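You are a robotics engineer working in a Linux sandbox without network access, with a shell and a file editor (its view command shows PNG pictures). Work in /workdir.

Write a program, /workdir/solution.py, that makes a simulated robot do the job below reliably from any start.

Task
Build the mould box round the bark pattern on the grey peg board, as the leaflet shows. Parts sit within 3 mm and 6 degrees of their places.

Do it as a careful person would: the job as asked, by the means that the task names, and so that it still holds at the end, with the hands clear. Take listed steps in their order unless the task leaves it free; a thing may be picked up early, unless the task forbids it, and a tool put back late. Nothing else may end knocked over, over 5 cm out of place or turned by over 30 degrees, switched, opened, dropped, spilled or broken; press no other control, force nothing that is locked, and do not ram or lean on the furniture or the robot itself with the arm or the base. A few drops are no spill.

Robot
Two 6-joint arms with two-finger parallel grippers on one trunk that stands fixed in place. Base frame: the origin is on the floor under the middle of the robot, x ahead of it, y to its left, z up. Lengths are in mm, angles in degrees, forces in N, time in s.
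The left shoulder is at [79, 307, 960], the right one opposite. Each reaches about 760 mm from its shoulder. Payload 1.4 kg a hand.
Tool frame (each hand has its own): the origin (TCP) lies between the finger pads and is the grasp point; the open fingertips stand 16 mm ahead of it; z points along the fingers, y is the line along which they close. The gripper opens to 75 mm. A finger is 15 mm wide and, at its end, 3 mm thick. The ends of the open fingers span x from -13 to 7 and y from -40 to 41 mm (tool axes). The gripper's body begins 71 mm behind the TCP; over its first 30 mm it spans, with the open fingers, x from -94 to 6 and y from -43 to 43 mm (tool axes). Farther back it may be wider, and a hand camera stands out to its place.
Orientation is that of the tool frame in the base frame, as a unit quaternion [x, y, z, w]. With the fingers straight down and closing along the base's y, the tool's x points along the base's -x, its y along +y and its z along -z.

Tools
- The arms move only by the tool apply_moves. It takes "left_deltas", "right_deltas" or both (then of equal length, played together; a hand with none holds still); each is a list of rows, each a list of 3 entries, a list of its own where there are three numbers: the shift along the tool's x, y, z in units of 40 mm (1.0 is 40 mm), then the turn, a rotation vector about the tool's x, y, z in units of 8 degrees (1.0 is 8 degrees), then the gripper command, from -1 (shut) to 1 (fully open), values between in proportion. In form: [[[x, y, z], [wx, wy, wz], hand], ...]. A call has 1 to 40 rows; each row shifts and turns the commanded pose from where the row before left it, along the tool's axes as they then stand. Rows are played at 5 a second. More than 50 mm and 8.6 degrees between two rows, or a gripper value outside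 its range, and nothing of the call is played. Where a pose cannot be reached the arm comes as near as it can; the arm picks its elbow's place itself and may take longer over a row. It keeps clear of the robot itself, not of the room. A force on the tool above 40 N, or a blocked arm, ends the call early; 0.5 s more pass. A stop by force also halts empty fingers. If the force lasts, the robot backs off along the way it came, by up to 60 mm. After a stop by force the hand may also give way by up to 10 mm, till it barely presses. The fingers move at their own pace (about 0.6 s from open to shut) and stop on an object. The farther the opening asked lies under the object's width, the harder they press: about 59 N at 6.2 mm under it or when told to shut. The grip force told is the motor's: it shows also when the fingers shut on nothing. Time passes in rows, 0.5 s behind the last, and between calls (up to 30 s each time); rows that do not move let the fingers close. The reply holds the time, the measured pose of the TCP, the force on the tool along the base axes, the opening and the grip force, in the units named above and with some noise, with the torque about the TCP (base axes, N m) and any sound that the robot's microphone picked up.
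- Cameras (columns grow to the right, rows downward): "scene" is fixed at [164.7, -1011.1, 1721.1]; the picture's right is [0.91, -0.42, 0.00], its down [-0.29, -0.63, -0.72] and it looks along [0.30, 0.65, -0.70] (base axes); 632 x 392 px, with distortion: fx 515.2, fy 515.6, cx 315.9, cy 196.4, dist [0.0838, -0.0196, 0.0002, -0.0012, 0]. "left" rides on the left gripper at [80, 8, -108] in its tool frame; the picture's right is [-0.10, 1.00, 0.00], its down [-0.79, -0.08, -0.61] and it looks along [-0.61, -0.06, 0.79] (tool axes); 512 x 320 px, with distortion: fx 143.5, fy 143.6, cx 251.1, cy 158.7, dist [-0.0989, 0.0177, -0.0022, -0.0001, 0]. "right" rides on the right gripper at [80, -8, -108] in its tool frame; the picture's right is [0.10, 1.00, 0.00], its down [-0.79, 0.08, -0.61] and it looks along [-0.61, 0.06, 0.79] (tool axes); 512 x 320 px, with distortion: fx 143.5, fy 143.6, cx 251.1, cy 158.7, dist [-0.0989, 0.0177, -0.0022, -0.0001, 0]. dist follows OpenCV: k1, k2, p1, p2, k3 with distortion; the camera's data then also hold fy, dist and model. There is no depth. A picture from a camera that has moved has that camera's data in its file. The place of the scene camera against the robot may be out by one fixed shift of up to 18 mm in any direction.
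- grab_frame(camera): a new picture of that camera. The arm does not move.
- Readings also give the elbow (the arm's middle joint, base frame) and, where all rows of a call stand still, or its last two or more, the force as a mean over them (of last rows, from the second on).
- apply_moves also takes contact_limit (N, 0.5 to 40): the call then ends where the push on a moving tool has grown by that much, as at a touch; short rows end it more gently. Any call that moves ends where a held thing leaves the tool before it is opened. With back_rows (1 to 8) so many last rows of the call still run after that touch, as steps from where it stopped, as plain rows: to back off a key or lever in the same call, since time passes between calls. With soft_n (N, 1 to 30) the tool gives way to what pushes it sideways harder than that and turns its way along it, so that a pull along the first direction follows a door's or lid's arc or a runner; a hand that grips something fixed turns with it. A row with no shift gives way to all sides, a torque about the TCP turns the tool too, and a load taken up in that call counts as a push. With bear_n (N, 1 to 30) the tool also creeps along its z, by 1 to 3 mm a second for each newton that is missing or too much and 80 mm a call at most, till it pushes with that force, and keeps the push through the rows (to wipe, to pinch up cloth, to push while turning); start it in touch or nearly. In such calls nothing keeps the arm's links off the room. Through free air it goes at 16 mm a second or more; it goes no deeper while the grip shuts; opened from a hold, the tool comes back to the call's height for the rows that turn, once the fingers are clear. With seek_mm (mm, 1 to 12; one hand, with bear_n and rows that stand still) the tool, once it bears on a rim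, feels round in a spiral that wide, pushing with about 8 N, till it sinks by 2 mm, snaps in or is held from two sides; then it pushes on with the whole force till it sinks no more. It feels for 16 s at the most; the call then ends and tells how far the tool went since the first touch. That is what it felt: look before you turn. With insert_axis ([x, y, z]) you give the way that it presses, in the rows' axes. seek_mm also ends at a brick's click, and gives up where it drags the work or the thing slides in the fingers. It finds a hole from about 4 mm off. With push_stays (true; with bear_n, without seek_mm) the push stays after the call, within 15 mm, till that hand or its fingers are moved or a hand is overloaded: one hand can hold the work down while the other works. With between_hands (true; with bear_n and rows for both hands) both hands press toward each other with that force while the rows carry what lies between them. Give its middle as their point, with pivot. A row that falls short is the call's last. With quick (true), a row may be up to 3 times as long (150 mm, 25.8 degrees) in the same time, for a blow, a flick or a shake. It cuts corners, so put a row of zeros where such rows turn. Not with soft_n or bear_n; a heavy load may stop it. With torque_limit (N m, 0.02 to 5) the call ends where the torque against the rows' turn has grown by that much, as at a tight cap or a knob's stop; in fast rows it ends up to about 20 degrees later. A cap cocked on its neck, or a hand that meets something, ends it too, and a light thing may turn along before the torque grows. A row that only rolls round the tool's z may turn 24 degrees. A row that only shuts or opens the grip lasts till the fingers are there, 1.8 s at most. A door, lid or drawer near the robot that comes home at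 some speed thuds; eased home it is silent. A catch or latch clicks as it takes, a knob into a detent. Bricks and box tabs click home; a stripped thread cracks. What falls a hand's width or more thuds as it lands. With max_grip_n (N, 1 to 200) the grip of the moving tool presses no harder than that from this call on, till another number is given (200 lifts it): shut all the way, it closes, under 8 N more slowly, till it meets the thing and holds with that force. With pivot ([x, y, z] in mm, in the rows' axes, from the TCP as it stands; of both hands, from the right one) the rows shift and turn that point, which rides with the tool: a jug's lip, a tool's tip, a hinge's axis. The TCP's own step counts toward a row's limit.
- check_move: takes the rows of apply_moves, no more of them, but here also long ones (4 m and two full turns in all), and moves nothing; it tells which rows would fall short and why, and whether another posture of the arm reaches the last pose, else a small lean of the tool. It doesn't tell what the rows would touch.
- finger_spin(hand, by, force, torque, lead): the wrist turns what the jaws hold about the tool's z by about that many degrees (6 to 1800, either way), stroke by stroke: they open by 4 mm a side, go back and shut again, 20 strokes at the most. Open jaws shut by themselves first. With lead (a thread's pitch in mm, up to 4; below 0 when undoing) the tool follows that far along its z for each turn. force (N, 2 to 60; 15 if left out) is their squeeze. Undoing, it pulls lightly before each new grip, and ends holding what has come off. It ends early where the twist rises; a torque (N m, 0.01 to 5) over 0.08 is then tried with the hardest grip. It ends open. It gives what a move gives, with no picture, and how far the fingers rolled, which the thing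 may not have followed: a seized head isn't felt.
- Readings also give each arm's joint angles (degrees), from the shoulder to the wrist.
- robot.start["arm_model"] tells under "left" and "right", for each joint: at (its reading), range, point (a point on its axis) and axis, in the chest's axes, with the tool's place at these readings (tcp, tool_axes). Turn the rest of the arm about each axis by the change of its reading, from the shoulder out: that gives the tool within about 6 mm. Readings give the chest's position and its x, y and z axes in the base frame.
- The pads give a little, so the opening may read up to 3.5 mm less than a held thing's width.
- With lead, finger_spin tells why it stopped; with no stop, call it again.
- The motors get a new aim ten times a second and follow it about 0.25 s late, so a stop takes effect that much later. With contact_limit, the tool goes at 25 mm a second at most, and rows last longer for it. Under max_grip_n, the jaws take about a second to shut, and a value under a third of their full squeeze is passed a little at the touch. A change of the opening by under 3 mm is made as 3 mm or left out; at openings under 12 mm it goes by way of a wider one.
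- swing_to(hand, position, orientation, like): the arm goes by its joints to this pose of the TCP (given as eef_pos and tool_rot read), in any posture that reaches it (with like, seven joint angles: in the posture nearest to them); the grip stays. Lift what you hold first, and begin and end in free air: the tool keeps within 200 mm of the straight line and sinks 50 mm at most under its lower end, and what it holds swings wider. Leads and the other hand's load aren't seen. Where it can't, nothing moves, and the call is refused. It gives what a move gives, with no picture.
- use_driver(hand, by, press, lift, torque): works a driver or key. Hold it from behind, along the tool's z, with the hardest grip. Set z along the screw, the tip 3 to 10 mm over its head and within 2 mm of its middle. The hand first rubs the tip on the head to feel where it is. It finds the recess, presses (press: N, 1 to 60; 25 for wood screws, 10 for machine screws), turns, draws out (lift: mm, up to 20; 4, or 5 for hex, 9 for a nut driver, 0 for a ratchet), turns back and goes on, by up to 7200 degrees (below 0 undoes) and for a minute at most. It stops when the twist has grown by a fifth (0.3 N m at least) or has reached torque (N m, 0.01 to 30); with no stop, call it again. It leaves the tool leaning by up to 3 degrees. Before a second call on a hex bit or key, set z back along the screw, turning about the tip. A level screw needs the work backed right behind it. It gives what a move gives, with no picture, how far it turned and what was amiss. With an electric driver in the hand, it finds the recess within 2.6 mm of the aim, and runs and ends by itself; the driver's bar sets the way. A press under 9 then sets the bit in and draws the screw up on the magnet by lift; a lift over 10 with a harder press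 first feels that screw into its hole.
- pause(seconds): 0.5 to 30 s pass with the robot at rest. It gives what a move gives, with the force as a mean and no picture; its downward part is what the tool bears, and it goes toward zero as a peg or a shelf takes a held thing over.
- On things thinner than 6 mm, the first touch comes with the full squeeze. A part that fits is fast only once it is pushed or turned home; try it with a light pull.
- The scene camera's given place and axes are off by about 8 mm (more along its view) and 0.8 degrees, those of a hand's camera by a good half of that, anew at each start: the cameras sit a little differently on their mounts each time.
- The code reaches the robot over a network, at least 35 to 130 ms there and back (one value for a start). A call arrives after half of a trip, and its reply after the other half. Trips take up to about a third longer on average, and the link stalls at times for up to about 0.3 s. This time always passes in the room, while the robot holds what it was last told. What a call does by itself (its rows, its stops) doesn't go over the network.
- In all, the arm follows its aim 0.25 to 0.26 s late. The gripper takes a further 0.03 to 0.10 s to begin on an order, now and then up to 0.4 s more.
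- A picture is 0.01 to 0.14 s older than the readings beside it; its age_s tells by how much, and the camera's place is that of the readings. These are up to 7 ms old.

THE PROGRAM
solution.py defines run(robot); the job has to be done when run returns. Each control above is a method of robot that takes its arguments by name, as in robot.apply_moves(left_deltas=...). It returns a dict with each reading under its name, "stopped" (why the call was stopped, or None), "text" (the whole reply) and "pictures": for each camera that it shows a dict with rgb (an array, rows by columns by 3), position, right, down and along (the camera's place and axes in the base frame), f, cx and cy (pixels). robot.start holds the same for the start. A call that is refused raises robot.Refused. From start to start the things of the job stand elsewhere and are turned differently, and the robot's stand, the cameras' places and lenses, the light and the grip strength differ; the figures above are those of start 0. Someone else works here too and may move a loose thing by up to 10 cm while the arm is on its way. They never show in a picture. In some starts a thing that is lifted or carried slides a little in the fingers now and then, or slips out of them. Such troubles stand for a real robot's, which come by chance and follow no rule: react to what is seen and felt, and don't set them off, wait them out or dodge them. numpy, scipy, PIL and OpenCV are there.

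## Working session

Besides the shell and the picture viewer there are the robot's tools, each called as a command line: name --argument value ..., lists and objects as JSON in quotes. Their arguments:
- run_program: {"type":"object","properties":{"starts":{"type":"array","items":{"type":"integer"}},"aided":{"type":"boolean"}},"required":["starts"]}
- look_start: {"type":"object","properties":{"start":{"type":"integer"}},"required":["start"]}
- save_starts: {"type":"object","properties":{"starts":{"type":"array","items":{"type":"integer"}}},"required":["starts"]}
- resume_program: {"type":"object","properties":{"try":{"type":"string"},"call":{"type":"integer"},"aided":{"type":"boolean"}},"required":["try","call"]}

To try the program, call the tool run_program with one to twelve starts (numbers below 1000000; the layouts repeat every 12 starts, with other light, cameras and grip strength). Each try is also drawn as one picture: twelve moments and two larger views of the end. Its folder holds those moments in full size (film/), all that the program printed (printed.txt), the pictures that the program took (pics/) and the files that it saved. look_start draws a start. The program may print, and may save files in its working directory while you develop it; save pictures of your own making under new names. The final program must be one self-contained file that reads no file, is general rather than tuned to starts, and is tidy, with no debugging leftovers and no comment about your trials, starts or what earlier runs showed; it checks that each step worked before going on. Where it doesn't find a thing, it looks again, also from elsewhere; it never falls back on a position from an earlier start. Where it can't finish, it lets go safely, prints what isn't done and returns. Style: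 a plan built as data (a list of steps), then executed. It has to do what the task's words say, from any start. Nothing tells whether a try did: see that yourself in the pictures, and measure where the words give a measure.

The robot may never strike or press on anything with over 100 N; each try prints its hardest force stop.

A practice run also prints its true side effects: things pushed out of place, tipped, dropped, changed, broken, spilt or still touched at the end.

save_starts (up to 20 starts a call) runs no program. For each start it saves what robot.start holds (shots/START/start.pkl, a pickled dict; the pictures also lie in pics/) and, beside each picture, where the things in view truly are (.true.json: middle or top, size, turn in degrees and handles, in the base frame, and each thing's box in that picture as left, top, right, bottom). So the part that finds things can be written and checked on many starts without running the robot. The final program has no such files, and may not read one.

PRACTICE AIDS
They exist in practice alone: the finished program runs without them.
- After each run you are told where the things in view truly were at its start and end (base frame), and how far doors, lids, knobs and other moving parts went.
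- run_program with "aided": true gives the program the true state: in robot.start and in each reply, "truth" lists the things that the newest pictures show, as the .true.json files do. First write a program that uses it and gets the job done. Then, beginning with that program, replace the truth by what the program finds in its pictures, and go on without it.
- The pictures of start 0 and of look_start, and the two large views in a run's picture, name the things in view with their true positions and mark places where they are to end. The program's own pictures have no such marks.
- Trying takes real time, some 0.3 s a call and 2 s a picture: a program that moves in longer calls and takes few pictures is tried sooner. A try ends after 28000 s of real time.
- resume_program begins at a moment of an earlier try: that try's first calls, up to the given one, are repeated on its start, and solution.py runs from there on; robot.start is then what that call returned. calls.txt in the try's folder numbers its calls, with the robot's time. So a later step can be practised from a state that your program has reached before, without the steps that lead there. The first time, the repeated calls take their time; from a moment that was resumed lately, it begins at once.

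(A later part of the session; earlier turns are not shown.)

```bash
cd /workdir && cat src/h_finding.py src/i_traffic.py src/e_arm.py
```

```text
# -------------------------------------------------------------------- finding things

CELL = 2.5
MAP = np.stack(np.meshgrid(np.arange(190, 840, CELL), np.arange(-640, 440, CELL), [0.0]), -1)[:, :, 0]
FIRST_SPREAD = np.diag(np.square([8, 8, 10, 3, 3, 3]))
SEARCH_SPREAD = np.diag(np.square([3, 3, 0.7, 0.4, 0.4, 4]))
FALLEN_SPREAD = np.diag(np.square([5, 5, 4, 6, 6, 6]))
VIEW_SPREAD = np.diag(np.square([0.8, 0.8, 0.8, 0.5, 0.5, 0.5]))


def outline_matches(layers, length, width):
    """Where a rectangle suits the colour and edge layers of a map: scores and poses, the best first."""
    reach = int((np.hypot(length, width) / 2 + 12) / CELL)
    grid = np.stack(np.meshgrid(*[np.arange(-reach, reach + 1) * CELL] * 2), -1)
    yaws, scores = np.arange(0, 90 if length == width else 180, 4 if length > 60 else 10), []
    for yaw in yaws:
        beyond = abs(grid @ rz(yaw)[:2, :2]) - [length / 2, width / 2]
        outside = beyond.max(-1)
        inside, ring, rim = (m / m.sum() for m in (outside < 0, abs(outside - 7) < 3, np.exp(-(outside / 2) ** 2)))
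        rim *= np.sign(beyond[..., 0] - beyond[..., 1])
        kernels = inside - ring / 2, 2 * rim * np.cos(2 * yaw * DEG), 2 * rim * np.sin(2 * yaw * DEG)
        scores.append(sum(cv2.filter2D(layer, -1, kernel.astype(np.float32), borderType=cv2.BORDER_CONSTANT)
                          for layer, kernel in zip(layers, kernels)))
    best, yaw = np.max(scores, 0), yaws[np.argmax(scores, 0)]
    peaks = np.argwhere((best == cv2.dilate(best, np.ones((13, 13)))) & (best > 0.2))
    return sorted(((best[i, j], pose(MAP[i, j], rz(yaw[i, j]))) for i, j in peaks), key=lambda match: -match[0])


@dataclass
class Candidate:
    """A pose for a lost thing, and how well its outline and its edges suit the views."""
    score: float
    merit: float
    pose: np.ndarray

    @property
    def rank(self):
        return min(self.score, 1.2) + 2 * self.merit


class Finder:
    """Finds things anywhere on the table by the colour and outline of their upper face, then by all their edges."""

    def __init__(self, eyes):
        self.eyes, self.world = eyes, eyes.world

    def closeness(self, view, points, mask=None):
        """The pixels of points in a view, and how much the view is worth for them."""
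        camera = self.world.pose(view)
        local = apply(inv(camera), points)
        uv, seen = view.shows(local, mask)
        away = norm(local)
        steep = np.clip((camera[2, 3] - points[..., 2]) / away - 0.3, 0, 1)
        return uv, seen * steep * (250 / away) ** 2

    def unhidden(self, view, thing, height):
        """The pixels in which no other known thing hides a level plane."""
        mask, camera = view.free.astype(np.uint8), self.world.pose(view)
        for place, boxes in self.world.blockers(view, [thing]):
            for limits in boxes:
                corners = apply(camera @ place, list(product(*limits.T)))
                local = apply(inv(camera), np.maximum(corners, [-np.inf, -np.inf, height]))
                if corners[:, 2].max() > height - 3 and local[:, 2].min() > 20:
                    cv2.fillConvexPoly(mask, cv2.convexHull(np.rint(view.project(local)).astype(np.int32)), 0)
        return mask > 0

    def overhead(self, views, thing, height):
        """The views laid onto a level plane: how the colour matches, and the edges' doubled directions."""
        layers, total = 0, 0.08
        for view in views:
            uv, worth = self.closeness(view, MAP + height * UP, self.unhidden(view, thing, height))
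            colour = sample(view.colour, uv)
            down, across = np.gradient(blur(colour, 0.7), axis=(0, 1))
            size = np.sqrt((across ** 2 + down ** 2).sum(-1))
            edge = ((across + 1j * down) ** 2).sum(-1) / (size * (size + 0.05) + 1e-9)
            layers, total = layers + worth * np.array([LOOKS[thing.kind].match(colour), edge.real, edge.imag]), total + worth
        return (layers / total).astype(np.float32)

    def calibrate(self, views, board):
        """Finds the board in each of an arm's views alone, however wrong the arm's model still is, and learns from it."""
        world, (length, width, height) = self.world, rests(board.kind)[0][0]
        matches = [(score, view, inv(world.pose(view)) @ raised(T, world.table)) for view in views
                   for score, T in outline_matches(self.overhead([view], board, world.table + height), length, width)[:1]]
        locked = False
        for score, view, guess in sorted(matches, key=lambda match: -match[0]):
            if (world.relative(board, view)[0].T @ guess)[0, 0] < 0:
                guess = guess @ pose(turn=rz(180))
            fit = score > 0.85 and fit_pose(Sight(view, []), board.shape, guess, FIRST_SPREAD)
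            if fit and fit.support > SURE_FIT:
                world.begin(view)
                if (board.lost or not world.absorb(board, view, fit)) and not locked:
                    T = world.pose(view) @ fit.pose
                    world.put(board, pose([*T[:2, 3], world.table], rz(heading(T[:3, 0]))), on_table(60, 20))
                    board.lost = not world.absorb(board, view, fit)
                locked = not board.lost
        return locked

    def try_poses(self, views, thing, poses, spread):
        """Fits a thing about poses that fill the same room, in the best views; gives the best merit and its pose."""
        world, (group, shape) = self.world, self.world.assembly(thing)
        worth = [self.closeness(view, apply(poses[0], shape.corners))[1].mean() for view in views]
        views = [views[k] for k in np.argsort(worth)[:-5:-1] if worth[k] > 0.02]
        sights = [Sight(view, world.blockers(view, group)) for view in views]
        frames = [inv(world.pose(view)) for view in views]

        def rated(T):
            fits = [refine_pose(sight, shape, frame @ T, frame @ T, VIEW_SPREAD) for sight, frame in zip(sights, frames)]
            counts = np.sqrt([len(fit.points) for fit in fits if fit])
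            return counts @ [fit.support for fit in fits if fit] / (counts.sum() + 2) + 0.015 * upright(T), T

        def searched(T, scale):
            within = scale ** 2 * seen_from(pose(-T[:3, :3] @ shape.middle, T[:3, :3]), spread)
            return T @ search_pose(sights, shape, [frame @ T for frame in frames], within, np.random.default_rng(0))[0]

        move = searched(poses[0], 1) @ inv(poses[0])
        first = sorted((rated(move @ T) for T in poses), key=lambda item: -item[0])[:4]
        return max((rated(searched(T, 0.4)) for _, T in first), key=lambda item: item[0])

    def taken(self, thing, T):
        """Whether another thing is known to be where this one would be."""
        core = apply(T, (thing.shape.skin + thing.shape.middle) / 2)
        return any(np.mean(distance(core, self.world.pose(other), other.shape.boxes) < 2) > 0.35
                   for other in self.world.things if other.stands)

    def candidates(self, views, thing, size, poses, lift, spread, most):
        """Fits a thing wherever its upper face seems to show, when it rests in one of the poses on a level plane."""
        floor, former, found = self.world.table + lift, self.world.pose(thing), []
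        for score, T in outline_matches(self.overhead(views, thing, floor + size[2]), *size[:2]):
            T = raised(T, floor) @ pose(turn=rz(180 * (T[:3, 0] @ former[:3, 0] < 0)))
            if score > 0.5 and len(found) < most and not self.taken(thing, T @ poses[0]):
                found.append(Candidate(score, *self.try_poses(views, thing, T @ poses, spread)))
        return found

    def find(self, views, kind, hints=(), fallen=False):
        """Places the lost things of a kind that the views show: at a hint, as they usually stand, or else fallen."""
        lost = [thing for thing in self.world.of_kind(kind) if thing.lost]
        if not lost:
            return
        thing, (size, poses), most = lost[0], rests(kind)[0], len(lost) + 3
        found = [Candidate(0.9, *self.try_poses(views, thing, T @ twins(kind), SEARCH_SPREAD))
                 for T in hints if not self.taken(thing, T)]
        found += self.candidates(views, thing, size, list(filter(upright, poses)), LOOKS[kind].holder, SEARCH_SPREAD, most)
        if fallen and kind in PARTS and sum(candidate.merit > CLEAR_FIT for candidate in found) < len(lost):
            for (size, poses), lift in product(rests(kind), (0, 20)):
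                found += self.candidates(views, thing, size, poses, lift, FALLEN_SPREAD, most - 1)
        for candidate in sorted(found, key=lambda candidate: -candidate.rank):
            if lost and candidate.merit > 0.38 and candidate.rank > 1.65 and not self.taken(thing, candidate.pose):
                self.adopt(views, lost.pop(0), candidate.pose)

    def adopt(self, views, thing, T):
        """Puts a thing at a pose, level and on the table if it nearly is, and refines that in all the views."""
        world, shape = self.world, thing.shape
        if "pin" in thing.kind and thing.kind in PARTS:
            T = T @ pose(turn=rz(heading(T[2, :3])))
        side, spread = max(SIDES, key=lambda side: side[2] @ T[2, :3]), [2, 2, 3, 3, 3, 3]
        if angle_between(side[2], T[2, :3]) < 4:
            rest = shape.resting(side)[0]
            foot = T @ inv(rest)
            lift = foot[2, 3] - world.table
            on_top = lift > 4 + 4 * (thing.kind not in PARTS) or upright(T) and LOOKS[thing.kind].holder
            T = pose(foot[:3, 3] - lift * UP * (not on_top), rz(heading(foot[:3, 0]))) @ rest
            spread = [2, 2, 3, 1, 1, 2] if on_top else [2, 2, 0.4, 0.3, 0.3, 2]
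        world.put(thing, T, seen_from(pose(-T[:3, :3] @ shape.middle, T[:3, :3]), np.diag(np.square(spread))))
        thing.votes = np.zeros(len(twins(thing.kind)))
        self.refine(views, thing)

    def refine(self, views, thing):
        for view in views:
            self.world.begin(view)
            self.eyes.track([view], thing)
        thing.misses = 0


# ---------------------------------------------------------------------- moving about

PARK = {"right": pose([250, -400, 1030], downward(0, 15)), "left": pose([260, 340, 1030], downward(0, 15))}
OPEN_AIR = np.array([[170, -540, 0], [630, 300, 1300]])
WATCH_POSES = np.array([pose([x, y, 0], downward(yaw, pitch)) for x, y, yaw, pitch
                        in product(range(210, 561, 35), range(-460, 261, 35), range(-150, 151, 25), (0, 25))])


class Traffic:
    """Keeps the arms above the things and out of each other's way: one works, the other is parked or watches."""

    def __init__(self, eyes):
        self.eyes, self.world, self.arms = eyes, eyes.world, eyes.arms
        self.worker = self.watcher = None

    @property
    def on_duty(self):
        return [arm for arm in (self.worker, self.watcher) if arm]

    def headroom(self, arm):
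        """A function of the tool's pose: how far the hand and its load are above everything else."""
        world = self.world
        top = max([apply(world.pose(thing), thing.shape.corners)[:, 2].max() for thing in world.things if thing.stands]
                  + [world.table + 75])
        points, needs = hand_points(arm.hand, FULL_OPENING)
        if arm.load:
            points, needs = np.r_[points, apply(arm.load.local, arm.load.shape.corners)], np.r_[needs, np.full(8, 10)]
        return lambda tool: (apply(tool, points)[:, 2] - needs).min() - top - 22

    def rise(self, arm):
        missing = -self.headroom(arm)(arm.tool)
        if missing > 4:
            arm.line(arm.eased(raised(arm.tool, missing)))

    def park(self, arm):
        self.rise(arm)
        arm.swing(PARK[arm.hand], self.headroom(arm))

    def clear_for(self, arm):
        """Parks whichever arm would be in this one's way."""
        if self.watcher:
            self.park(self.watcher)
            self.watcher = None
        if self.worker not in (None, arm):
            self.park(self.worker)
        self.worker = arm

    def travel(self, arm, goal):
        """Brings the hand over the goal, above everything."""
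        self.clear_for(arm)
        self.rise(arm)
        room = self.headroom(arm)
        arm.swing(arm.eased(raised(goal, max(0, -room(goal)))), room)

    def watch(self, tools):
        """Brings the other hand to where it sees the worker's load from the side, clear of these poses of the worker."""
        worker, world = self.worker, self.world
        arm = next(arm for arm in self.arms if arm is not worker)
        room, load = self.headroom(arm), apply(tools[0] @ worker.load.local, worker.load.shape.corners)
        poses = WATCH_POSES[norm(WATCH_POSES[:, :2, 3] - load.mean(0)[:2]) < 330]
        poses[:, 2, 3] = -min(room(T) for T in WATCH_POSES[:2])
        poses = poses[(arm.margin(poses) > 6) & (arm.setbacks_near(poses) == 0)]
        cameras = poses @ world.mount(arm.hand)
        rays = load - cameras[:, None, :3, 3]
        shown = next(view for view in self.eyes.views if view.arm is arm).shows(rays @ cameras[:, :3, :3])[1].mean(1)
        side_on = np.minimum(abs(unit(rays.mean(1)) @ tools[0][:3, 1]), 0.8)
        worth = shown ** 2 * side_on * (250 / np.maximum(norm(rays.mean(1)), 200)) ** 2
        others, keep = map(np.concatenate, zip(*(arm_points(worker, worker.joints_for(T)) for T in tools + [worker.tool])))

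        def is_clear(joints):
            points, needs = arm_points(arm, joints)
            return (norm(points[:, None] - others) - needs[:, None] - keep).min() > 30

        for T in poses[np.argsort(-worth)[:np.sum(worth > 0.08)]]:
            hand = apply(T, hand_points(arm.hand, FULL_OPENING)[0])
            if ((hand > OPEN_AIR[0]) & (hand < OPEN_AIR[1])).all() and all(map(is_clear, np.linspace(arm.joints_for(T), arm.joints, 7))):
                self.watcher, arm.grip = arm, 1.0
                arm.swing(T, room)
                return


# ------------------------------------------------------------------------------ arms

FULL_OPENING = 75.0
# The hand's corners and its camera, the room they need, and the front and top of the robot's trunk.
BULGES = np.array([[-94, -48, -71], [-94, 48, -71], [6, -48, -71], [6, 48, -71], [80, 0, -108]], float)
BULGE_ROOM, TRUNK_FRONT, TRUNK_TOP = np.array([15, 15, 15, 15, 32]), 168, 854


def grip_for(opening):
    return float(np.clip(2 * opening / FULL_OPENING - 1, -1, 1))


class Arm:
    """Moves the true tool, making up for the arm's errors and for the friction in its joints."""

    def __init__(self, robot, world, hand):
        self.robot, self.world, self.hand = robot, world, hand
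        self.play, self.grip, self.load = np.array([PLAY, PLAY]), 1.0, None
        self.adrift, self.setbacks = False, []
        self.read(robot.start)
        self.command = self.joints

    def read(self, reply):
        hand, mirror = self.hand, -SIDE[self.hand]
        self.angles = a = list(reply[hand + "_joint angles"])
        direct = np.array([mirror * a[0], a[1], a[3], a[4], mirror * (a[5] - 90), mirror * a[6]])
        tool = pose(reply[hand + "_eef_pos"], Rotation.from_quat(reply[hand + "_tool_rot"]).as_matrix())
        self.joints = direct + np.clip((inverse(hand, tool)[0] - direct) / 2, -0.05, 0.05)
        self.opening = reply[hand + "_gripper_width"]

    @property
    def lag(self):
        return self.command - self.joints

    @property
    def strained(self):
        """Whether something holds the arm back."""
        return (abs(self.lag) - PLAY).max() > 2

    @property
    def true_joints(self):
        return self.joints + self.world.joint_errors(self.hand, self.joints, self.lag)[0]

    @property
    def tool(self):
        return self.tool_at(self.true_joints)

    def tool_at(self, joints):
        return self.world.true_frames(self.hand, joints)[2]

    def solve(self, tools):
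        return inverse(self.hand, inv(self.world.base(self.hand)) @ tools, self.world.loss(self.hand))

    def joints_for(self, tools):
        return self.solve(tools)[0]

    def margin(self, tools):
        """How far poses lie inside the arm's range, in mm of reach or degrees of a joint."""
        q, spare = self.solve(tools)
        offsets = self.world.offsets(self.hand)
        room = np.minimum(q - JOINT_LOW - np.maximum(offsets, 0), JOINT_HIGH + np.minimum(offsets, 0) - q)
        bulges = tools[..., :3, :3] @ BULGES.T + tools[..., :3, 3:]
        clear = np.maximum(bulges[..., 0, :] - TRUNK_FRONT, bulges[..., 2, :] - TRUNK_TOP) - BULGE_ROOM
        return np.minimum(np.minimum(spare, clear.min(-1)), np.delete(room, 2, -1).min(-1))

    def setbacks_near(self, tools):
        """How often something went wrong with the tool about in these poses."""
        return sum((norm(tools[..., :3, 3] - T[:3, 3]) < 60) & ((tools[..., :3, :3] * T[:3, :3]).sum((-1, -2)) > 2.95)
                   for T in self.setbacks)

    def eased(self, T):
        """T, or the pose nearest to it that the arm reaches by leaning the tool outward."""
        across = np.cross(unit((T[:3, 3] - shoulder(self.hand)) * [1, 1, 0]), UP)
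        for lean in range(0, 40, 2):
            tilted = pose(T[:3, 3], Rotation.from_rotvec(across * lean * DEG).as_matrix() @ T[:3, :3])
            if self.margin(tilted) > 3:
                return tilted
        raise Failure(f"the {self.hand} arm cannot get there")

    def send(self, commands, rest=0):
        """Plays commanded joint angles as rows, and then some rows that stand still."""
        rows, last, before = [], self.command, forward(self.hand, self.command)
        for command in commands:
            command = np.clip(command, JOINT_LOW - 2, JOINT_HIGH + 2)
            step = untwist(inv(before) @ forward(self.hand, command))
            count = int(max(norm(step[:3]) / 45, norm(step[3:]) / 8)) + 1
            for q in np.linspace(last, command, count + 1)[1:]:
                after = forward(self.hand, q)
                step, before = untwist(inv(before) @ after), after
                rows.append((q, [list(step[:3] / 40), list(step[3:] / 8), self.grip]))
            last = command
        rows += [(last, [[0, 0, 0], [0, 0, 0], self.grip])] * rest
        for first in range(0, len(rows), 40):
            batch = rows[first:first + 40]
            reply = self.robot.apply_moves(**{self.hand + "_deltas": [row for _, row in batch]})
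            self.read(reply)
            self.command = batch[-1][0]
            if reply["stopped"] or "out of reach" in reply["text"]:
                self.command, self.adrift = self.joints, True
                self.setbacks.append(self.tool)
                raise Failure(f"the {self.hand} arm {reply['stopped'] or 'fell short'}")

    def follow(self, path, learn=True, rest=0):
        """Takes the true joints along a path; a joint that turns back first crosses its play."""
        start, now, lag, commands = self.joints, self.true_joints, self.lag, []
        for goal in path:
            way = np.sign(goal - now) * (abs(goal - now) > 0.05)
            play = np.where(way > 0, self.play[1], self.play[0])
            lag = np.where(way != 0, way * np.maximum(way * lag, 0.9 * play), lag)
            now = np.where(way != 0, goal, now)
            commands.append(now - self.world.joint_errors(self.hand, now, lag)[0] + lag)
        self.send(commands, rest)
        turned = (self.joints - start) * np.sign(self.lag) > 0.08
        for j in np.nonzero(turned & learn)[0]:
            side = int(self.lag[j] > 0)
            self.play[side, j] += 0.6 * (np.clip(abs(self.lag[j]), 0.3 * PLAY[j], 2.2 * PLAY[j]) - self.play[side, j])

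    def line(self, goal, step=20.0, learn=True):
        """Moves the tool in a straight line."""
        start = self.tool
        change = untwist(inv(start) @ goal)
        count = int(max(norm(change[:3]) / step, norm(change[3:]) / 5)) + 1
        path = np.array([between(start, goal, k / count) for k in range(1, count + 1)])
        if self.margin(goal) < 0:
            raise Failure(f"the {self.hand} arm cannot reach that far")
        self.follow(self.joints_for(path), learn)

    def settle(self, goal, point=(0, 0, 0), within=0.45, upward=0.25):
        """Trims the joints until a point of the tool stands over its place; last with the wrist alone."""
        for attempt in range(12):
            points, axes, tool, _ = self.world.true_frames(self.hand, self.true_joints)
            place = apply(tool, point)
            miss = np.r_[apply(goal, point) - place, untwist(pose(turn=goal[:3, :3] @ tool[:3, :3].T))[3:]]
            weights = np.array([1, 1, upward, 0.7, 0.7, 1.2])
            allowed = within + 0.06 * attempt
            if norm(miss[:2]) < allowed and norm((miss * weights)[2:]) < 0.45 + allowed or self.strained:
                return
            J = np.c_[np.cross(axes, place - points) * DEG, axes].T * weights[:, None]
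            for used in ([3, 4, 5], [0, 3, 4, 5], [1, 3, 4, 5], [0, 1, 3, 4, 5], list(range(6))):
                change = np.zeros(6)
                change[used] = np.linalg.lstsq(J[:, used], miss * weights, rcond=None)[0]
                if norm(J @ change - miss * weights) < 0.3 + 0.05 * attempt:
                    break
            self.follow([self.true_joints + change], rest=1)

    def swing(self, goal, lowest=lambda tool: np.inf):
        """Moves by the joints, lifted wherever lowest(tool), the room under the hand, is negative."""
        start, end = self.true_joints, self.joints_for(goal)
        count = int(max(norm(goal[:3, 3] - self.tool[:3, 3]) / 36, abs(end - start).max() / 7)) + 1
        path = np.linspace(start, end, count + 1)[1:]
        for q in path[:-1]:
            tool = self.tool_at(q)
            lifted = raised(tool, max(0, -lowest(tool)))
            if self.margin(lifted) > 0:
                q[:] = self.joints_for(lifted)
        self.follow(path, learn=False)
        self.anchor()

    def anchor(self):
        """Gives the command anew as an absolute pose, since rows only add to it."""
        T = forward(self.hand, self.command)
        try:
            self.read(self.robot.swing_to(hand=self.hand, position=list(T[:3, 3]), like=self.angles,
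                                          orientation=list(Rotation.from_matrix(T[:3, :3]).as_quat())))
            self.adrift = False
        except self.robot.Refused:
            pass

    def relax(self):
        """Takes the strain out of the joints."""
        self.send([self.joints])

    def open_to(self, opening):
        self.grip = grip_for(opening)
        self.send([], rest=3)
```

```bash
cd /workdir && cat src/f_eyes.py src/d_world.py
```

```text
# ------------------------------------------------------------------ following things

FAINT_FIT, GOOD_FIT, SURE_FIT, CLEAR_FIT = 0.36, 0.52, 0.58, 0.65
SLACKS = 3, 8, 18
PADS = np.array([[x, 0, z] for x, z in ((0, 0), (0, 8), (0, 14), (-12, 4), (6, 4))], float)
OWN_VIEW_DOUBT = np.diag(np.square([0.7, 0, 0.7, 0, 1.5, 0]))
TWIN_SPREAD = np.diag(np.square([0.2, 0.2, 0.2, 0.2, 0.2, 0.2]))
TABLE_GRID = np.stack(np.meshgrid(np.arange(370, 700, 9.0), np.arange(-480, 250, 9.0), [0.0]), -1).reshape(-1, 3)


def on_table(shift, turn):
    """A covariance, in the table's axes, for something that slides and turns on it."""
    return np.diag(np.square([shift, shift, 0.05, 0.03, 0.03, turn]))


def in_hand(shift, turn):
    """A covariance, in the tool's axes, for something that slides and turns between the pads."""
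    return np.diag(np.square([shift, 0.1, shift, 0.15, turn, 0.15]))


def seen_from(T, covariance):
    """A covariance given in some frame, in the frame T within it."""
    A = adjoint(inv(T))
    return A @ covariance @ A.T


def evidence(fits):
    return sum((fit.support - FAINT_FIT) * len(fit.points) ** 0.5 for fit in fits.values())


class Eyes:
    """Takes pictures and keeps the world model in step with them."""

    def __init__(self, robot, world, arms):
        self.robot, self.world, self.arms = robot, world, arms
        self.views, self.wood, self.finger_fits = [], {}, dict.fromkeys(SIDE, 0)

    def photograph(self, arms):
        """A view from each of these hands; the arms creep, so their readings are taken afresh."""
        reply = self.robot.pause(seconds=0.5)
        for arm in self.arms:
            arm.read(reply)
        views = [View(self.robot.grab_frame(camera=arm.hand)["pictures"][arm.hand], arm) for arm in arms]
        for view in self.views:
            view.tensors.clear()
        for view in views:
            self.prepare(view)
        self.views = self.views[:14] + self.views[14:][-30:] + views
        return views

    def prepare(self, view):
        """Masks the hands and balances the colours; the first views of the fingers also fix the camera's mount."""
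        world, arm = self.world, view.arm
        world.begin(view)
        view.mask_hand(world.mount(arm.hand))
        view.balance(self.table_colour(view))
        view.hands = [(world.relative(other, view)[0], hand_boxes(other.opening)) for other in self.arms if other is not arm]
        if self.finger_fits[arm.hand] < 12 and arm.load is None and arm.opening > 25:
            fit = fit_pose(Sight(view, [], np.ones_like(view.free)), fingers_shape(arm.opening),
                           world.relative(arm, view)[0], world.spread(arm, view))
            if fit and fit.support > SURE_FIT and world.absorb(arm, view, fit):
                self.finger_fits[arm.hand] += 1
                view.mask_hand(world.mount(arm.hand))

    def table_colour(self, view):
        uv, seen = view.shows(apply(self.world.relative(None, view)[0], TABLE_GRID))
        colours = view.rgb[uv[seen, 1].astype(int), uv[seen, 0].astype(int)].astype(float)
        r, g, b = colours.T
        colours = colours[(r > 1.05 * g) & (g > 1.12 * b) & (g > 0.74 * r)]
        if len(colours) > 100:
            light = colours.sum(1)
            self.wood[view.arm.hand] = np.median(colours[light >= np.percentile(light, 40)], 0)
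        return self.wood.get(view.arm.hand, np.percentile(view.rgb.reshape(-1, 3), 80, axis=0))

    def slack(self, thing, amount):
        """How a thing may have moved unseen, as a covariance in its own axes."""
        if thing.held:
            return seen_from(thing.local, in_hand(amount, min(amount, 12)))
        size = norm(thing.shape.high[:2] - thing.shape.low[:2])
        return seen_from(pose(turn=self.world.pose(thing)[:3, :3]), on_table(amount, min(amount, 12) * min(1.2, 70 / size)))

    def sight(self, view, group):
        return Sight(view, self.world.blockers(view, group), view.free_between if view.arm.load in group else None)

    def fits(self, views, thing, move=EYE, slack=0.0):
        """Fits of a thing after a move, in the views that show enough of it; with slack, of all that is seated on it too."""
        world = self.world
        group, shape = world.assembly(thing) if slack else ([thing], thing.shape)
        fits = {view: fit_pose(self.sight(view, group), shape, world.relative(thing, view)[0] @ move,
                               world.spread(thing, view) + self.slack(thing, min(slack, 1.5))) for view in views}
        return {view: fit for view, fit in fits.items() if fit and len(fit.points) >= 25}

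    def search(self, views, thing, slack):
        """Accounts (worth, slack, fits) of how a thing has moved unseen; in the fingers it mostly sinks."""
        world, rng, accounts = self.world, np.random.default_rng(0), []
        group, shape = world.assembly(thing)
        sunk = pose(-slack * world.pose(thing)[2, :3] * (thing.held and slack > 5))
        sights, poses = [self.sight(view, group) for view in views], [world.relative(thing, view)[0] @ sunk for view in views]
        spread = self.slack(thing, slack) + world.spread(thing, views[0])
        for _ in range(1 + slack // 5):
            move = search_pose(sights, shape, poses, spread, rng)[0]
            surprise = untwist(move) @ np.linalg.solve(spread, untwist(move))
            pinched = not thing.held or distance(PADS, thing.local @ sunk @ move, shape.boxes).min() < 3
            fits = self.fits(views, thing, sunk @ move, slack) if surprise < 14 and pinched else {}
            needed = GOOD_FIT if thing.held or slack < 10 else CLEAR_FIT
            if any(fit.support > needed and not thing.edge_on(view) for view, fit in fits.items()):
                accounts.append((evidence(fits) - 0.1 * surprise - 0.02 * slack, slack, fits))
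        return accounts

    def accept(self, thing, fits, slack=0.0):
        """Updates the world with the fits that are good enough; the holder's own view comes last and counts less."""
        world, before, telling = self.world, self.world.cover.copy(), {}
        world.loosen(thing, self.slack(thing, slack))
        for view, fit in sorted(fits.items(), key=lambda item: (item[0].arm is thing.parent, -item[1].support)):
            doubt = seen_from(thing.local, OWN_VIEW_DOUBT) * (view.arm is thing.parent)
            if not thing.edge_on(view):
                if fit.support > FAINT_FIT and world.absorb(thing, view, fit, doubt):
                    telling[view] = fit
            elif fit.support > GOOD_FIT and (telling or not slack):
                world.absorb(thing, view, fit, doubt)
        if slack and not telling:
            world.cover = before
        if telling and len(twins(thing.kind)) > 1:
            self.vote(thing, telling)
        return bool(telling)

    def vote(self, thing, fits):
        """Weighs a thing against its twins, and takes it for one of them once the views clearly say so.

        A view counts as far as both the share and the amount of the edges that it bears out agree.
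        """
        world, poses = self.world, twins(thing.kind)
        for view, fit in fits.items():
            sight = self.sight(view, [thing])
            others = [refine_pose(sight, thing.shape, fit.pose @ twin, fit.pose @ twin, TWIN_SPREAD) for twin in poses]
            if all(others):
                shares, amounts = np.array([(other.support, other.points.trust.sum()) for other in others]).T
                scores = np.array([shares * len(fit.points) ** 0.5, (shares - FAINT_FIT) * amounts / amounts.mean() ** 0.5, 0 * shares])
                lead = np.median(scores - scores[:, :1], 0) / (3 if view.arm is thing.parent else 1)
                thing.votes = np.maximum(thing.votes + lead, -8)
        if thing.votes.max() > 1:
            twin = poses[thing.votes.argmax()]
            spread = seen_from(twin, world.spread(thing, thing.parent) + self.slack(thing, 1))
            world.put(thing, world.pose(thing) @ twin, spread, thing.parent)
            thing.votes = np.zeros(len(poses))

    def track(self, views, thing, slacks=()):
        """True if the thing is seen about where it should be, False if not, None if the views cannot tell."""
        shape = thing.shape
        views = [view for view in views
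                 if norm(apply(self.world.relative(thing, view)[0], shape.middle)) < 400 + norm(shape.middle - shape.low)]
        first = self.fits(views, thing)
        telling = [fit for view, fit in first.items() if not thing.edge_on(view)]
        if not telling:
            self.accept(thing, first)
            return None
        plain = all(fit.support > GOOD_FIT for fit in telling)
        watched = thing.held and any(view.arm is not thing.parent for view in first)
        seen = plain and not watched and self.accept(thing, first)
        if not seen:
            accounts = [(max(evidence(first), 0) + 0.9, 0, first)]
            accounts += [account for slack in slacks[:2 if plain else 3] for account in self.search(views, thing, slack)]
            seen = any(self.accept(thing, fits, slack) for _, slack, fits in sorted(accounts, key=lambda item: -item[0]))
        thing.misses = 0 if seen else thing.misses + any(len(fit.points) >= 60 for fit in telling)
        return seen

    def look(self, arms, *focus):
        """Takes pictures and tells of each thing whether it shows; those in focus are also sought near by."""
        views, seen = self.photograph(arms), {}
        for thing in sorted(self.world.things, key=lambda thing: (thing.parent is not None, -norm(thing.shape.high - thing.shape.low))):
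            if thing.stands or thing.held:
                seen[thing] = self.track(views, thing, SLACKS if thing in focus else ())
                thing.lost = thing.misses >= 3 and thing.seat is None and not thing.held
        return seen

    def bare(self, points):
        """Where the pictures show the bare table."""
        wood, shown = np.zeros(len(points)), np.zeros(len(points))
        for view in self.views:
            camera = self.world.pose(view)
            local = apply(inv(camera), points)
            uv, seen = view.shows(local)
            seen &= norm(local) < 2 * (camera[2, 3] - self.world.table)
            light, blue, red = sample(view.colour, uv[None])[0].T
            wood += seen & (light > 0.62) & (abs(blue) < 0.1) & (abs(red) < 0.07)
            shown += seen
        return (wood >= 2) & (wood > 0.3 * shown)

    def table_end(self):
        """The y of the table's left edge."""
        grid = np.stack(np.meshgrid(np.arange(400, 780, 10.0), np.arange(150, 560, 4.0), [self.world.table]), -1)[:, :, 0]
        share = self.bare(grid.reshape(-1, 3)).reshape(grid.shape[:2]).mean(1)
        share[np.argmin(np.r_[share > 0.05, False]):] = 0
        return grid[np.argmax(np.cumsum(share - 0.4)), 0, 1] + 2


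# ---------------------------------------------------------------------- world model

TABLE_HEIGHT = 740.0
# How far a joint's command leads before the joint overcomes its friction.
PLAY = np.array([0.28, 0.8, 0.6, 0.48, 0.46, 0.4])
# An arm's true joint angles differ from the readings by: a fixed offset, sag under gravity, backlash against
# the motion, backlash with gravity, a share of the angle itself, flex under a push, and a rest that changes
# with the posture.
ERROR_MEAN = np.array([[0.08, 0.82, -0.66, -0.41, 0.2, 0.5], [0, -0.01, 0.09, 0.27, 0.04, 0],
                       [-0.16, -0.04, -0.01, -0.02, -0.07, -0.04], [0, 0, 0, 0.08, 0.05, 0.18],
                       [0, 0.58, 0.27, 0.11, -0.19, 0], [-0.06, -0.1, -0.07, -0.06, -0.06, -0.04], [0, 0, 0, 0, 0, 0]])
ERROR_SPREAD = np.array([[0.6, 0.3, 0.4, 2.4, 1.9, 2.3], [0, 0.015, 0.025, 0.06, 0.1, 0],
                         [0.02, 0.02, 0.01, 0.01, 0.02, 0.02], [0, 0, 0, 0.04, 0.03, 0.05],
                         [0.1, 0.15, 0.15, 0.15, 0.15, 0.05], [0.04, 0.04, 0.03, 0.03, 0.04, 0.03],
                         [0.08, 0.07, 0.06, 0.09, 0.1, 0.09]])
JITTER = np.array([0.06, 0.03, 0.03, 0.05, 0.04, 0.04])
# Its shoulder is a little off and tilted, and this largely cancels the joints' errors at the fingertips.
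BASE_MEAN, BASE_SPREAD = [-2.3, 0, 0, 0, -0.8, 0], [11, 4, 0.7, 0.1, 0.12, 0.05]
USUAL_JOINTS, TIP_SPREAD = np.array([0.0, 35, 80, 55, 0, 0]), 6.0
MOUNT_SPREAD = [3.5, 4, 6, 0.4, 0.4, 0.4]
FIT_FLOOR = np.diag(np.square([0.15, 0.15, 0.15, 0.05, 0.05, 0.05]))


@dataclass(eq=False)
class Thing:
    """A part or fixture; its pose is kept against its parent: a thing, an arm, or None for the table.

    seat: the pose that it is known to sit in.  misses: the last views in a row that failed to show it.
    votes: the evidence for each of its twins; None until it is first found.
    """
    kind: str
    slot: slice
    local: np.ndarray = None
    parent: object = None
    seat: np.ndarray = None
    lost: bool = True
    misses: int = 0
    votes: np.ndarray = None

    @property
    def shape(self):
        return SHAPES[self.kind]

    @property
    def held(self):
        return isinstance(self.parent, Arm)

    def edge_on(self, view):
        """Whether the view's own hand holds it by its faces, so that the view cannot show it slide."""
        return self.parent is view.arm and "wall" in self.kind and view.opening < 20

    @property
    def stands(self):
        return not self.lost and not self.held and (self.parent is None or self.parent.stands)


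class World:
    """A Kalman filter over the table's height, the arms' errors and the things' poses."""

    def __init__(self):
        self.state, self.cover = np.zeros(0), np.zeros((0, 0))
        self.table_slot = self.allot([0], [4])
        self.arm_slot = {hand: self.allot(ERROR_MEAN.ravel(), ERROR_SPREAD.ravel()) for hand in SIDE}
        self.base_slot = {hand: self.allot(BASE_MEAN, BASE_SPREAD) for hand in SIDE}
        self.loss_slot = {hand: self.allot([2], [7]) for hand in SIDE}
        self.mount_slot = {hand: self.allot(np.zeros(6), MOUNT_SPREAD) for hand in SIDE}
        self.last_joints = {hand: np.zeros(6) for hand in SIDE}
        self.things = []
        for hand in SIDE:
            T, J = self.locate_tool(hand, USUAL_JOINTS, np.zeros(6))
            H = (adjoint(inv(T)) @ J)[:3]
            self.cover -= self.cover @ H.T @ np.linalg.solve(H @ self.cover @ H.T + TIP_SPREAD ** 2 * np.eye(3), H @ self.cover)

    def allot(self, mean, spread):
        size = len(self.state)
        self.state = np.r_[self.state, mean]
        self.cover = np.pad(self.cover, (0, len(mean)))
        self.cover[size:, size:] = np.diag(np.square(spread))
        return slice(size, len(self.state))

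    def add(self, kind):
        self.things.append(Thing(kind, self.allot(np.zeros(6), np.zeros(6)), EYE))

    def put(self, thing, T, spread, parent=None):
        """Starts a thing afresh at T; spread is six deviations in its own frame, or a covariance."""
        thing.parent, thing.local = parent, inv(self.locate(parent)[0]) @ T
        thing.seat, thing.lost, thing.misses = None, False, 0
        self.state[thing.slot] = self.cover[thing.slot] = self.cover[:, thing.slot] = 0
        self.loosen(thing, spread)

    def loosen(self, thing, spread):
        spread = np.asarray(spread, float)
        self.cover[thing.slot, thing.slot] += spread if spread.ndim == 2 else np.diag(spread ** 2)

    def riders(self, thing):
        """Everything that sits on a thing, or on something that does."""
        return [item for rider in self.things if rider.parent is thing for item in [rider] + self.riders(rider)]

    def assembly(self, thing):
        """A thing with all that is seated on it, and their joint shape."""
        group = [thing] + [rider for rider in self.riders(thing) if rider.seat is not None]
        return group, joined([(item.shape, self.relative(item, thing)[0]) for item in group]) if group[1:] else thing.shape

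    def of_kind(self, *kinds):
        return [thing for thing in self.things if thing.kind in kinds]

    @property
    def table(self):
        return TABLE_HEIGHT + self.state[self.table_slot][0]

    def mount(self, hand):
        return camera_mount(hand) @ twist(self.state[self.mount_slot[hand]])

    def base(self, hand):
        """Takes poses of the arm as it is built to where they truly are."""
        return pose(shoulder(hand)) @ twist(self.state[self.base_slot[hand]]) @ pose(-shoulder(hand))

    def loss(self, hand):
        """How much of its reach an arm loses as it is stretched."""
        return self.state[self.loss_slot[hand]][0]

    def offsets(self, hand):
        return self.state[self.arm_slot[hand]][:6]

    def joint_errors(self, hand, joints, lag):
        """True joint angles less the readings, and the factors of the error terms in them."""
        torque = gravity_torques(*joint_frames(hand, joints))
        factors = np.array([np.ones(6), torque, np.tanh(lag / 0.15), np.tanh(torque / 0.05),
                            np.sin((joints - USUAL_JOINTS) * DEG), lag - np.clip(lag, -PLAY, PLAY), np.ones(6)])
        return (factors * self.state[self.arm_slot[hand]].reshape(-1, 6)).sum(0), factors

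    def true_frames(self, hand, true_joints):
        """The joints' points and axes, the tool's pose, and how the tool moves with the loss of reach."""
        points, axes, T = joint_frames(hand, true_joints)
        base, span = self.base(hand), points[1] - points[3]
        inward = unit(span) * stretch(norm(span))
        return apply(base, points), axes @ base[:3, :3].T, base @ shifted(T, self.loss(hand) * inward), inward

    def locate_tool(self, hand, joints, lag):
        errors, factors = self.joint_errors(hand, joints, lag)
        points, axes, T, inward = self.true_frames(hand, joints + errors)
        screws = np.c_[np.cross(points, axes) * DEG, axes].T
        J = np.zeros((6, len(self.state)))
        J[:, self.arm_slot[hand]] = np.tile(screws, len(factors)) * factors.ravel()
        J[:, self.base_slot[hand]] = adjoint(self.base(hand) @ pose(shoulder(hand)))
        J[:3, self.loss_slot[hand]] = inward[:, None]
        return T, J

    def locate(self, item):
        """The pose of the table, a thing, a hand or a view's camera, and its Jacobian by the state."""
        if item is None:
            J = np.zeros((6, len(self.state)))
            J[2, self.table_slot] = 1
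            return pose(self.table * UP), J
        if isinstance(item, Thing):
            T, J = self.locate(item.parent)
            T = T @ item.local @ twist(self.state[item.slot])
            J[:, item.slot] += adjoint(T)
        elif isinstance(item, View):
            hand = item.arm.hand
            T, J = self.locate_tool(hand, item.joints, item.lag)
            T = T @ self.mount(hand)
            J[:, self.mount_slot[hand]] += adjoint(T)
        else:
            T, J = self.locate_tool(item.hand, item.joints, item.lag)
        return T, J

    def pose(self, item):
        return self.locate(item)[0]

    def relative(self, item, frame):
        """The item's pose in the frame, and the Jacobian of its twist in its own axes."""
        (A, JA), (B, JB) = self.locate(item), self.locate(frame)
        return inv(B) @ A, adjoint(inv(A)) @ (JA - JB)

    def spread(self, item, frame):
        J = self.relative(item, frame)[1]
        return J @ self.cover @ J.T

    def begin(self, view):
        """Lets the posture's share of the arm's error change before a new picture is used."""
        hand = view.arm.hand
        rest = slice(self.arm_slot[hand].stop - 6, self.arm_slot[hand].stop)
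        kept = np.exp(-norm(view.joints - self.last_joints[hand]) / 60)
        kept = np.minimum(kept, np.sqrt(1 - (JITTER / ERROR_SPREAD[-1]) ** 2))
        self.last_joints[hand] = view.joints
        self.state[rest] *= kept
        self.cover[rest] *= kept[:, None]
        self.cover[:, rest] *= kept
        self.cover[rest, rest] += np.diag((1 - kept ** 2) * ERROR_SPREAD[-1] ** 2)

    def blockers(self, view, but):
        to_camera = inv(self.pose(view))
        return view.hands + [(to_camera @ self.pose(thing), thing.shape.boxes) for thing in self.things
                             if thing not in but and (thing.stands or thing.held)]

    def absorb(self, item, view, fit, doubt=0.0):
        """Updates the state with a fit of the item, unless the fit is too surprising; doubt is a covariance."""
        soften = np.linalg.inv(np.eye(6) + fit.information @ (FIT_FLOOR + doubt))
        return self.update(item, view, fit.pose, soften @ fit.information, soften @ fit.gradient, 30)

    def fasten(self, thing, seat, play):
        """Notes that a thing sits in a seat of its parent, with this much play."""
        thing.seat = seat
        self.update(thing, thing.parent, seat, np.diag(1 / np.square(play)), np.zeros(6), np.inf)

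    def update(self, item, frame, measured, information, gradient, gate):
        values, vectors = np.linalg.eigh((information + information.T) / 2)
        roots, rows = np.sqrt(values[values > 1e-5]), vectors[:, values > 1e-5].T
        before = self.state.copy()
        for _ in range(3):
            T, J = self.relative(item, frame)
            residual = roots * (rows @ untwist(inv(measured) @ T)) + rows @ gradient / roots
            H = roots[:, None] * (rows @ J)
            innovation = H @ (self.state - before) - residual
            weight = np.linalg.inv(H @ self.cover @ H.T + np.eye(len(roots)))
            gain = self.cover @ H.T @ weight
            self.state = before + gain @ innovation
        if innovation @ weight @ innovation > gate:
            self.state = before
            return False
        self.cover -= gain @ H @ self.cover
        self.cover = (self.cover + self.cover.T) / 2
        for thing in self.things:
            thing.local = thing.local @ twist(self.state[thing.slot])
            self.state[thing.slot] = 0
        return True
```

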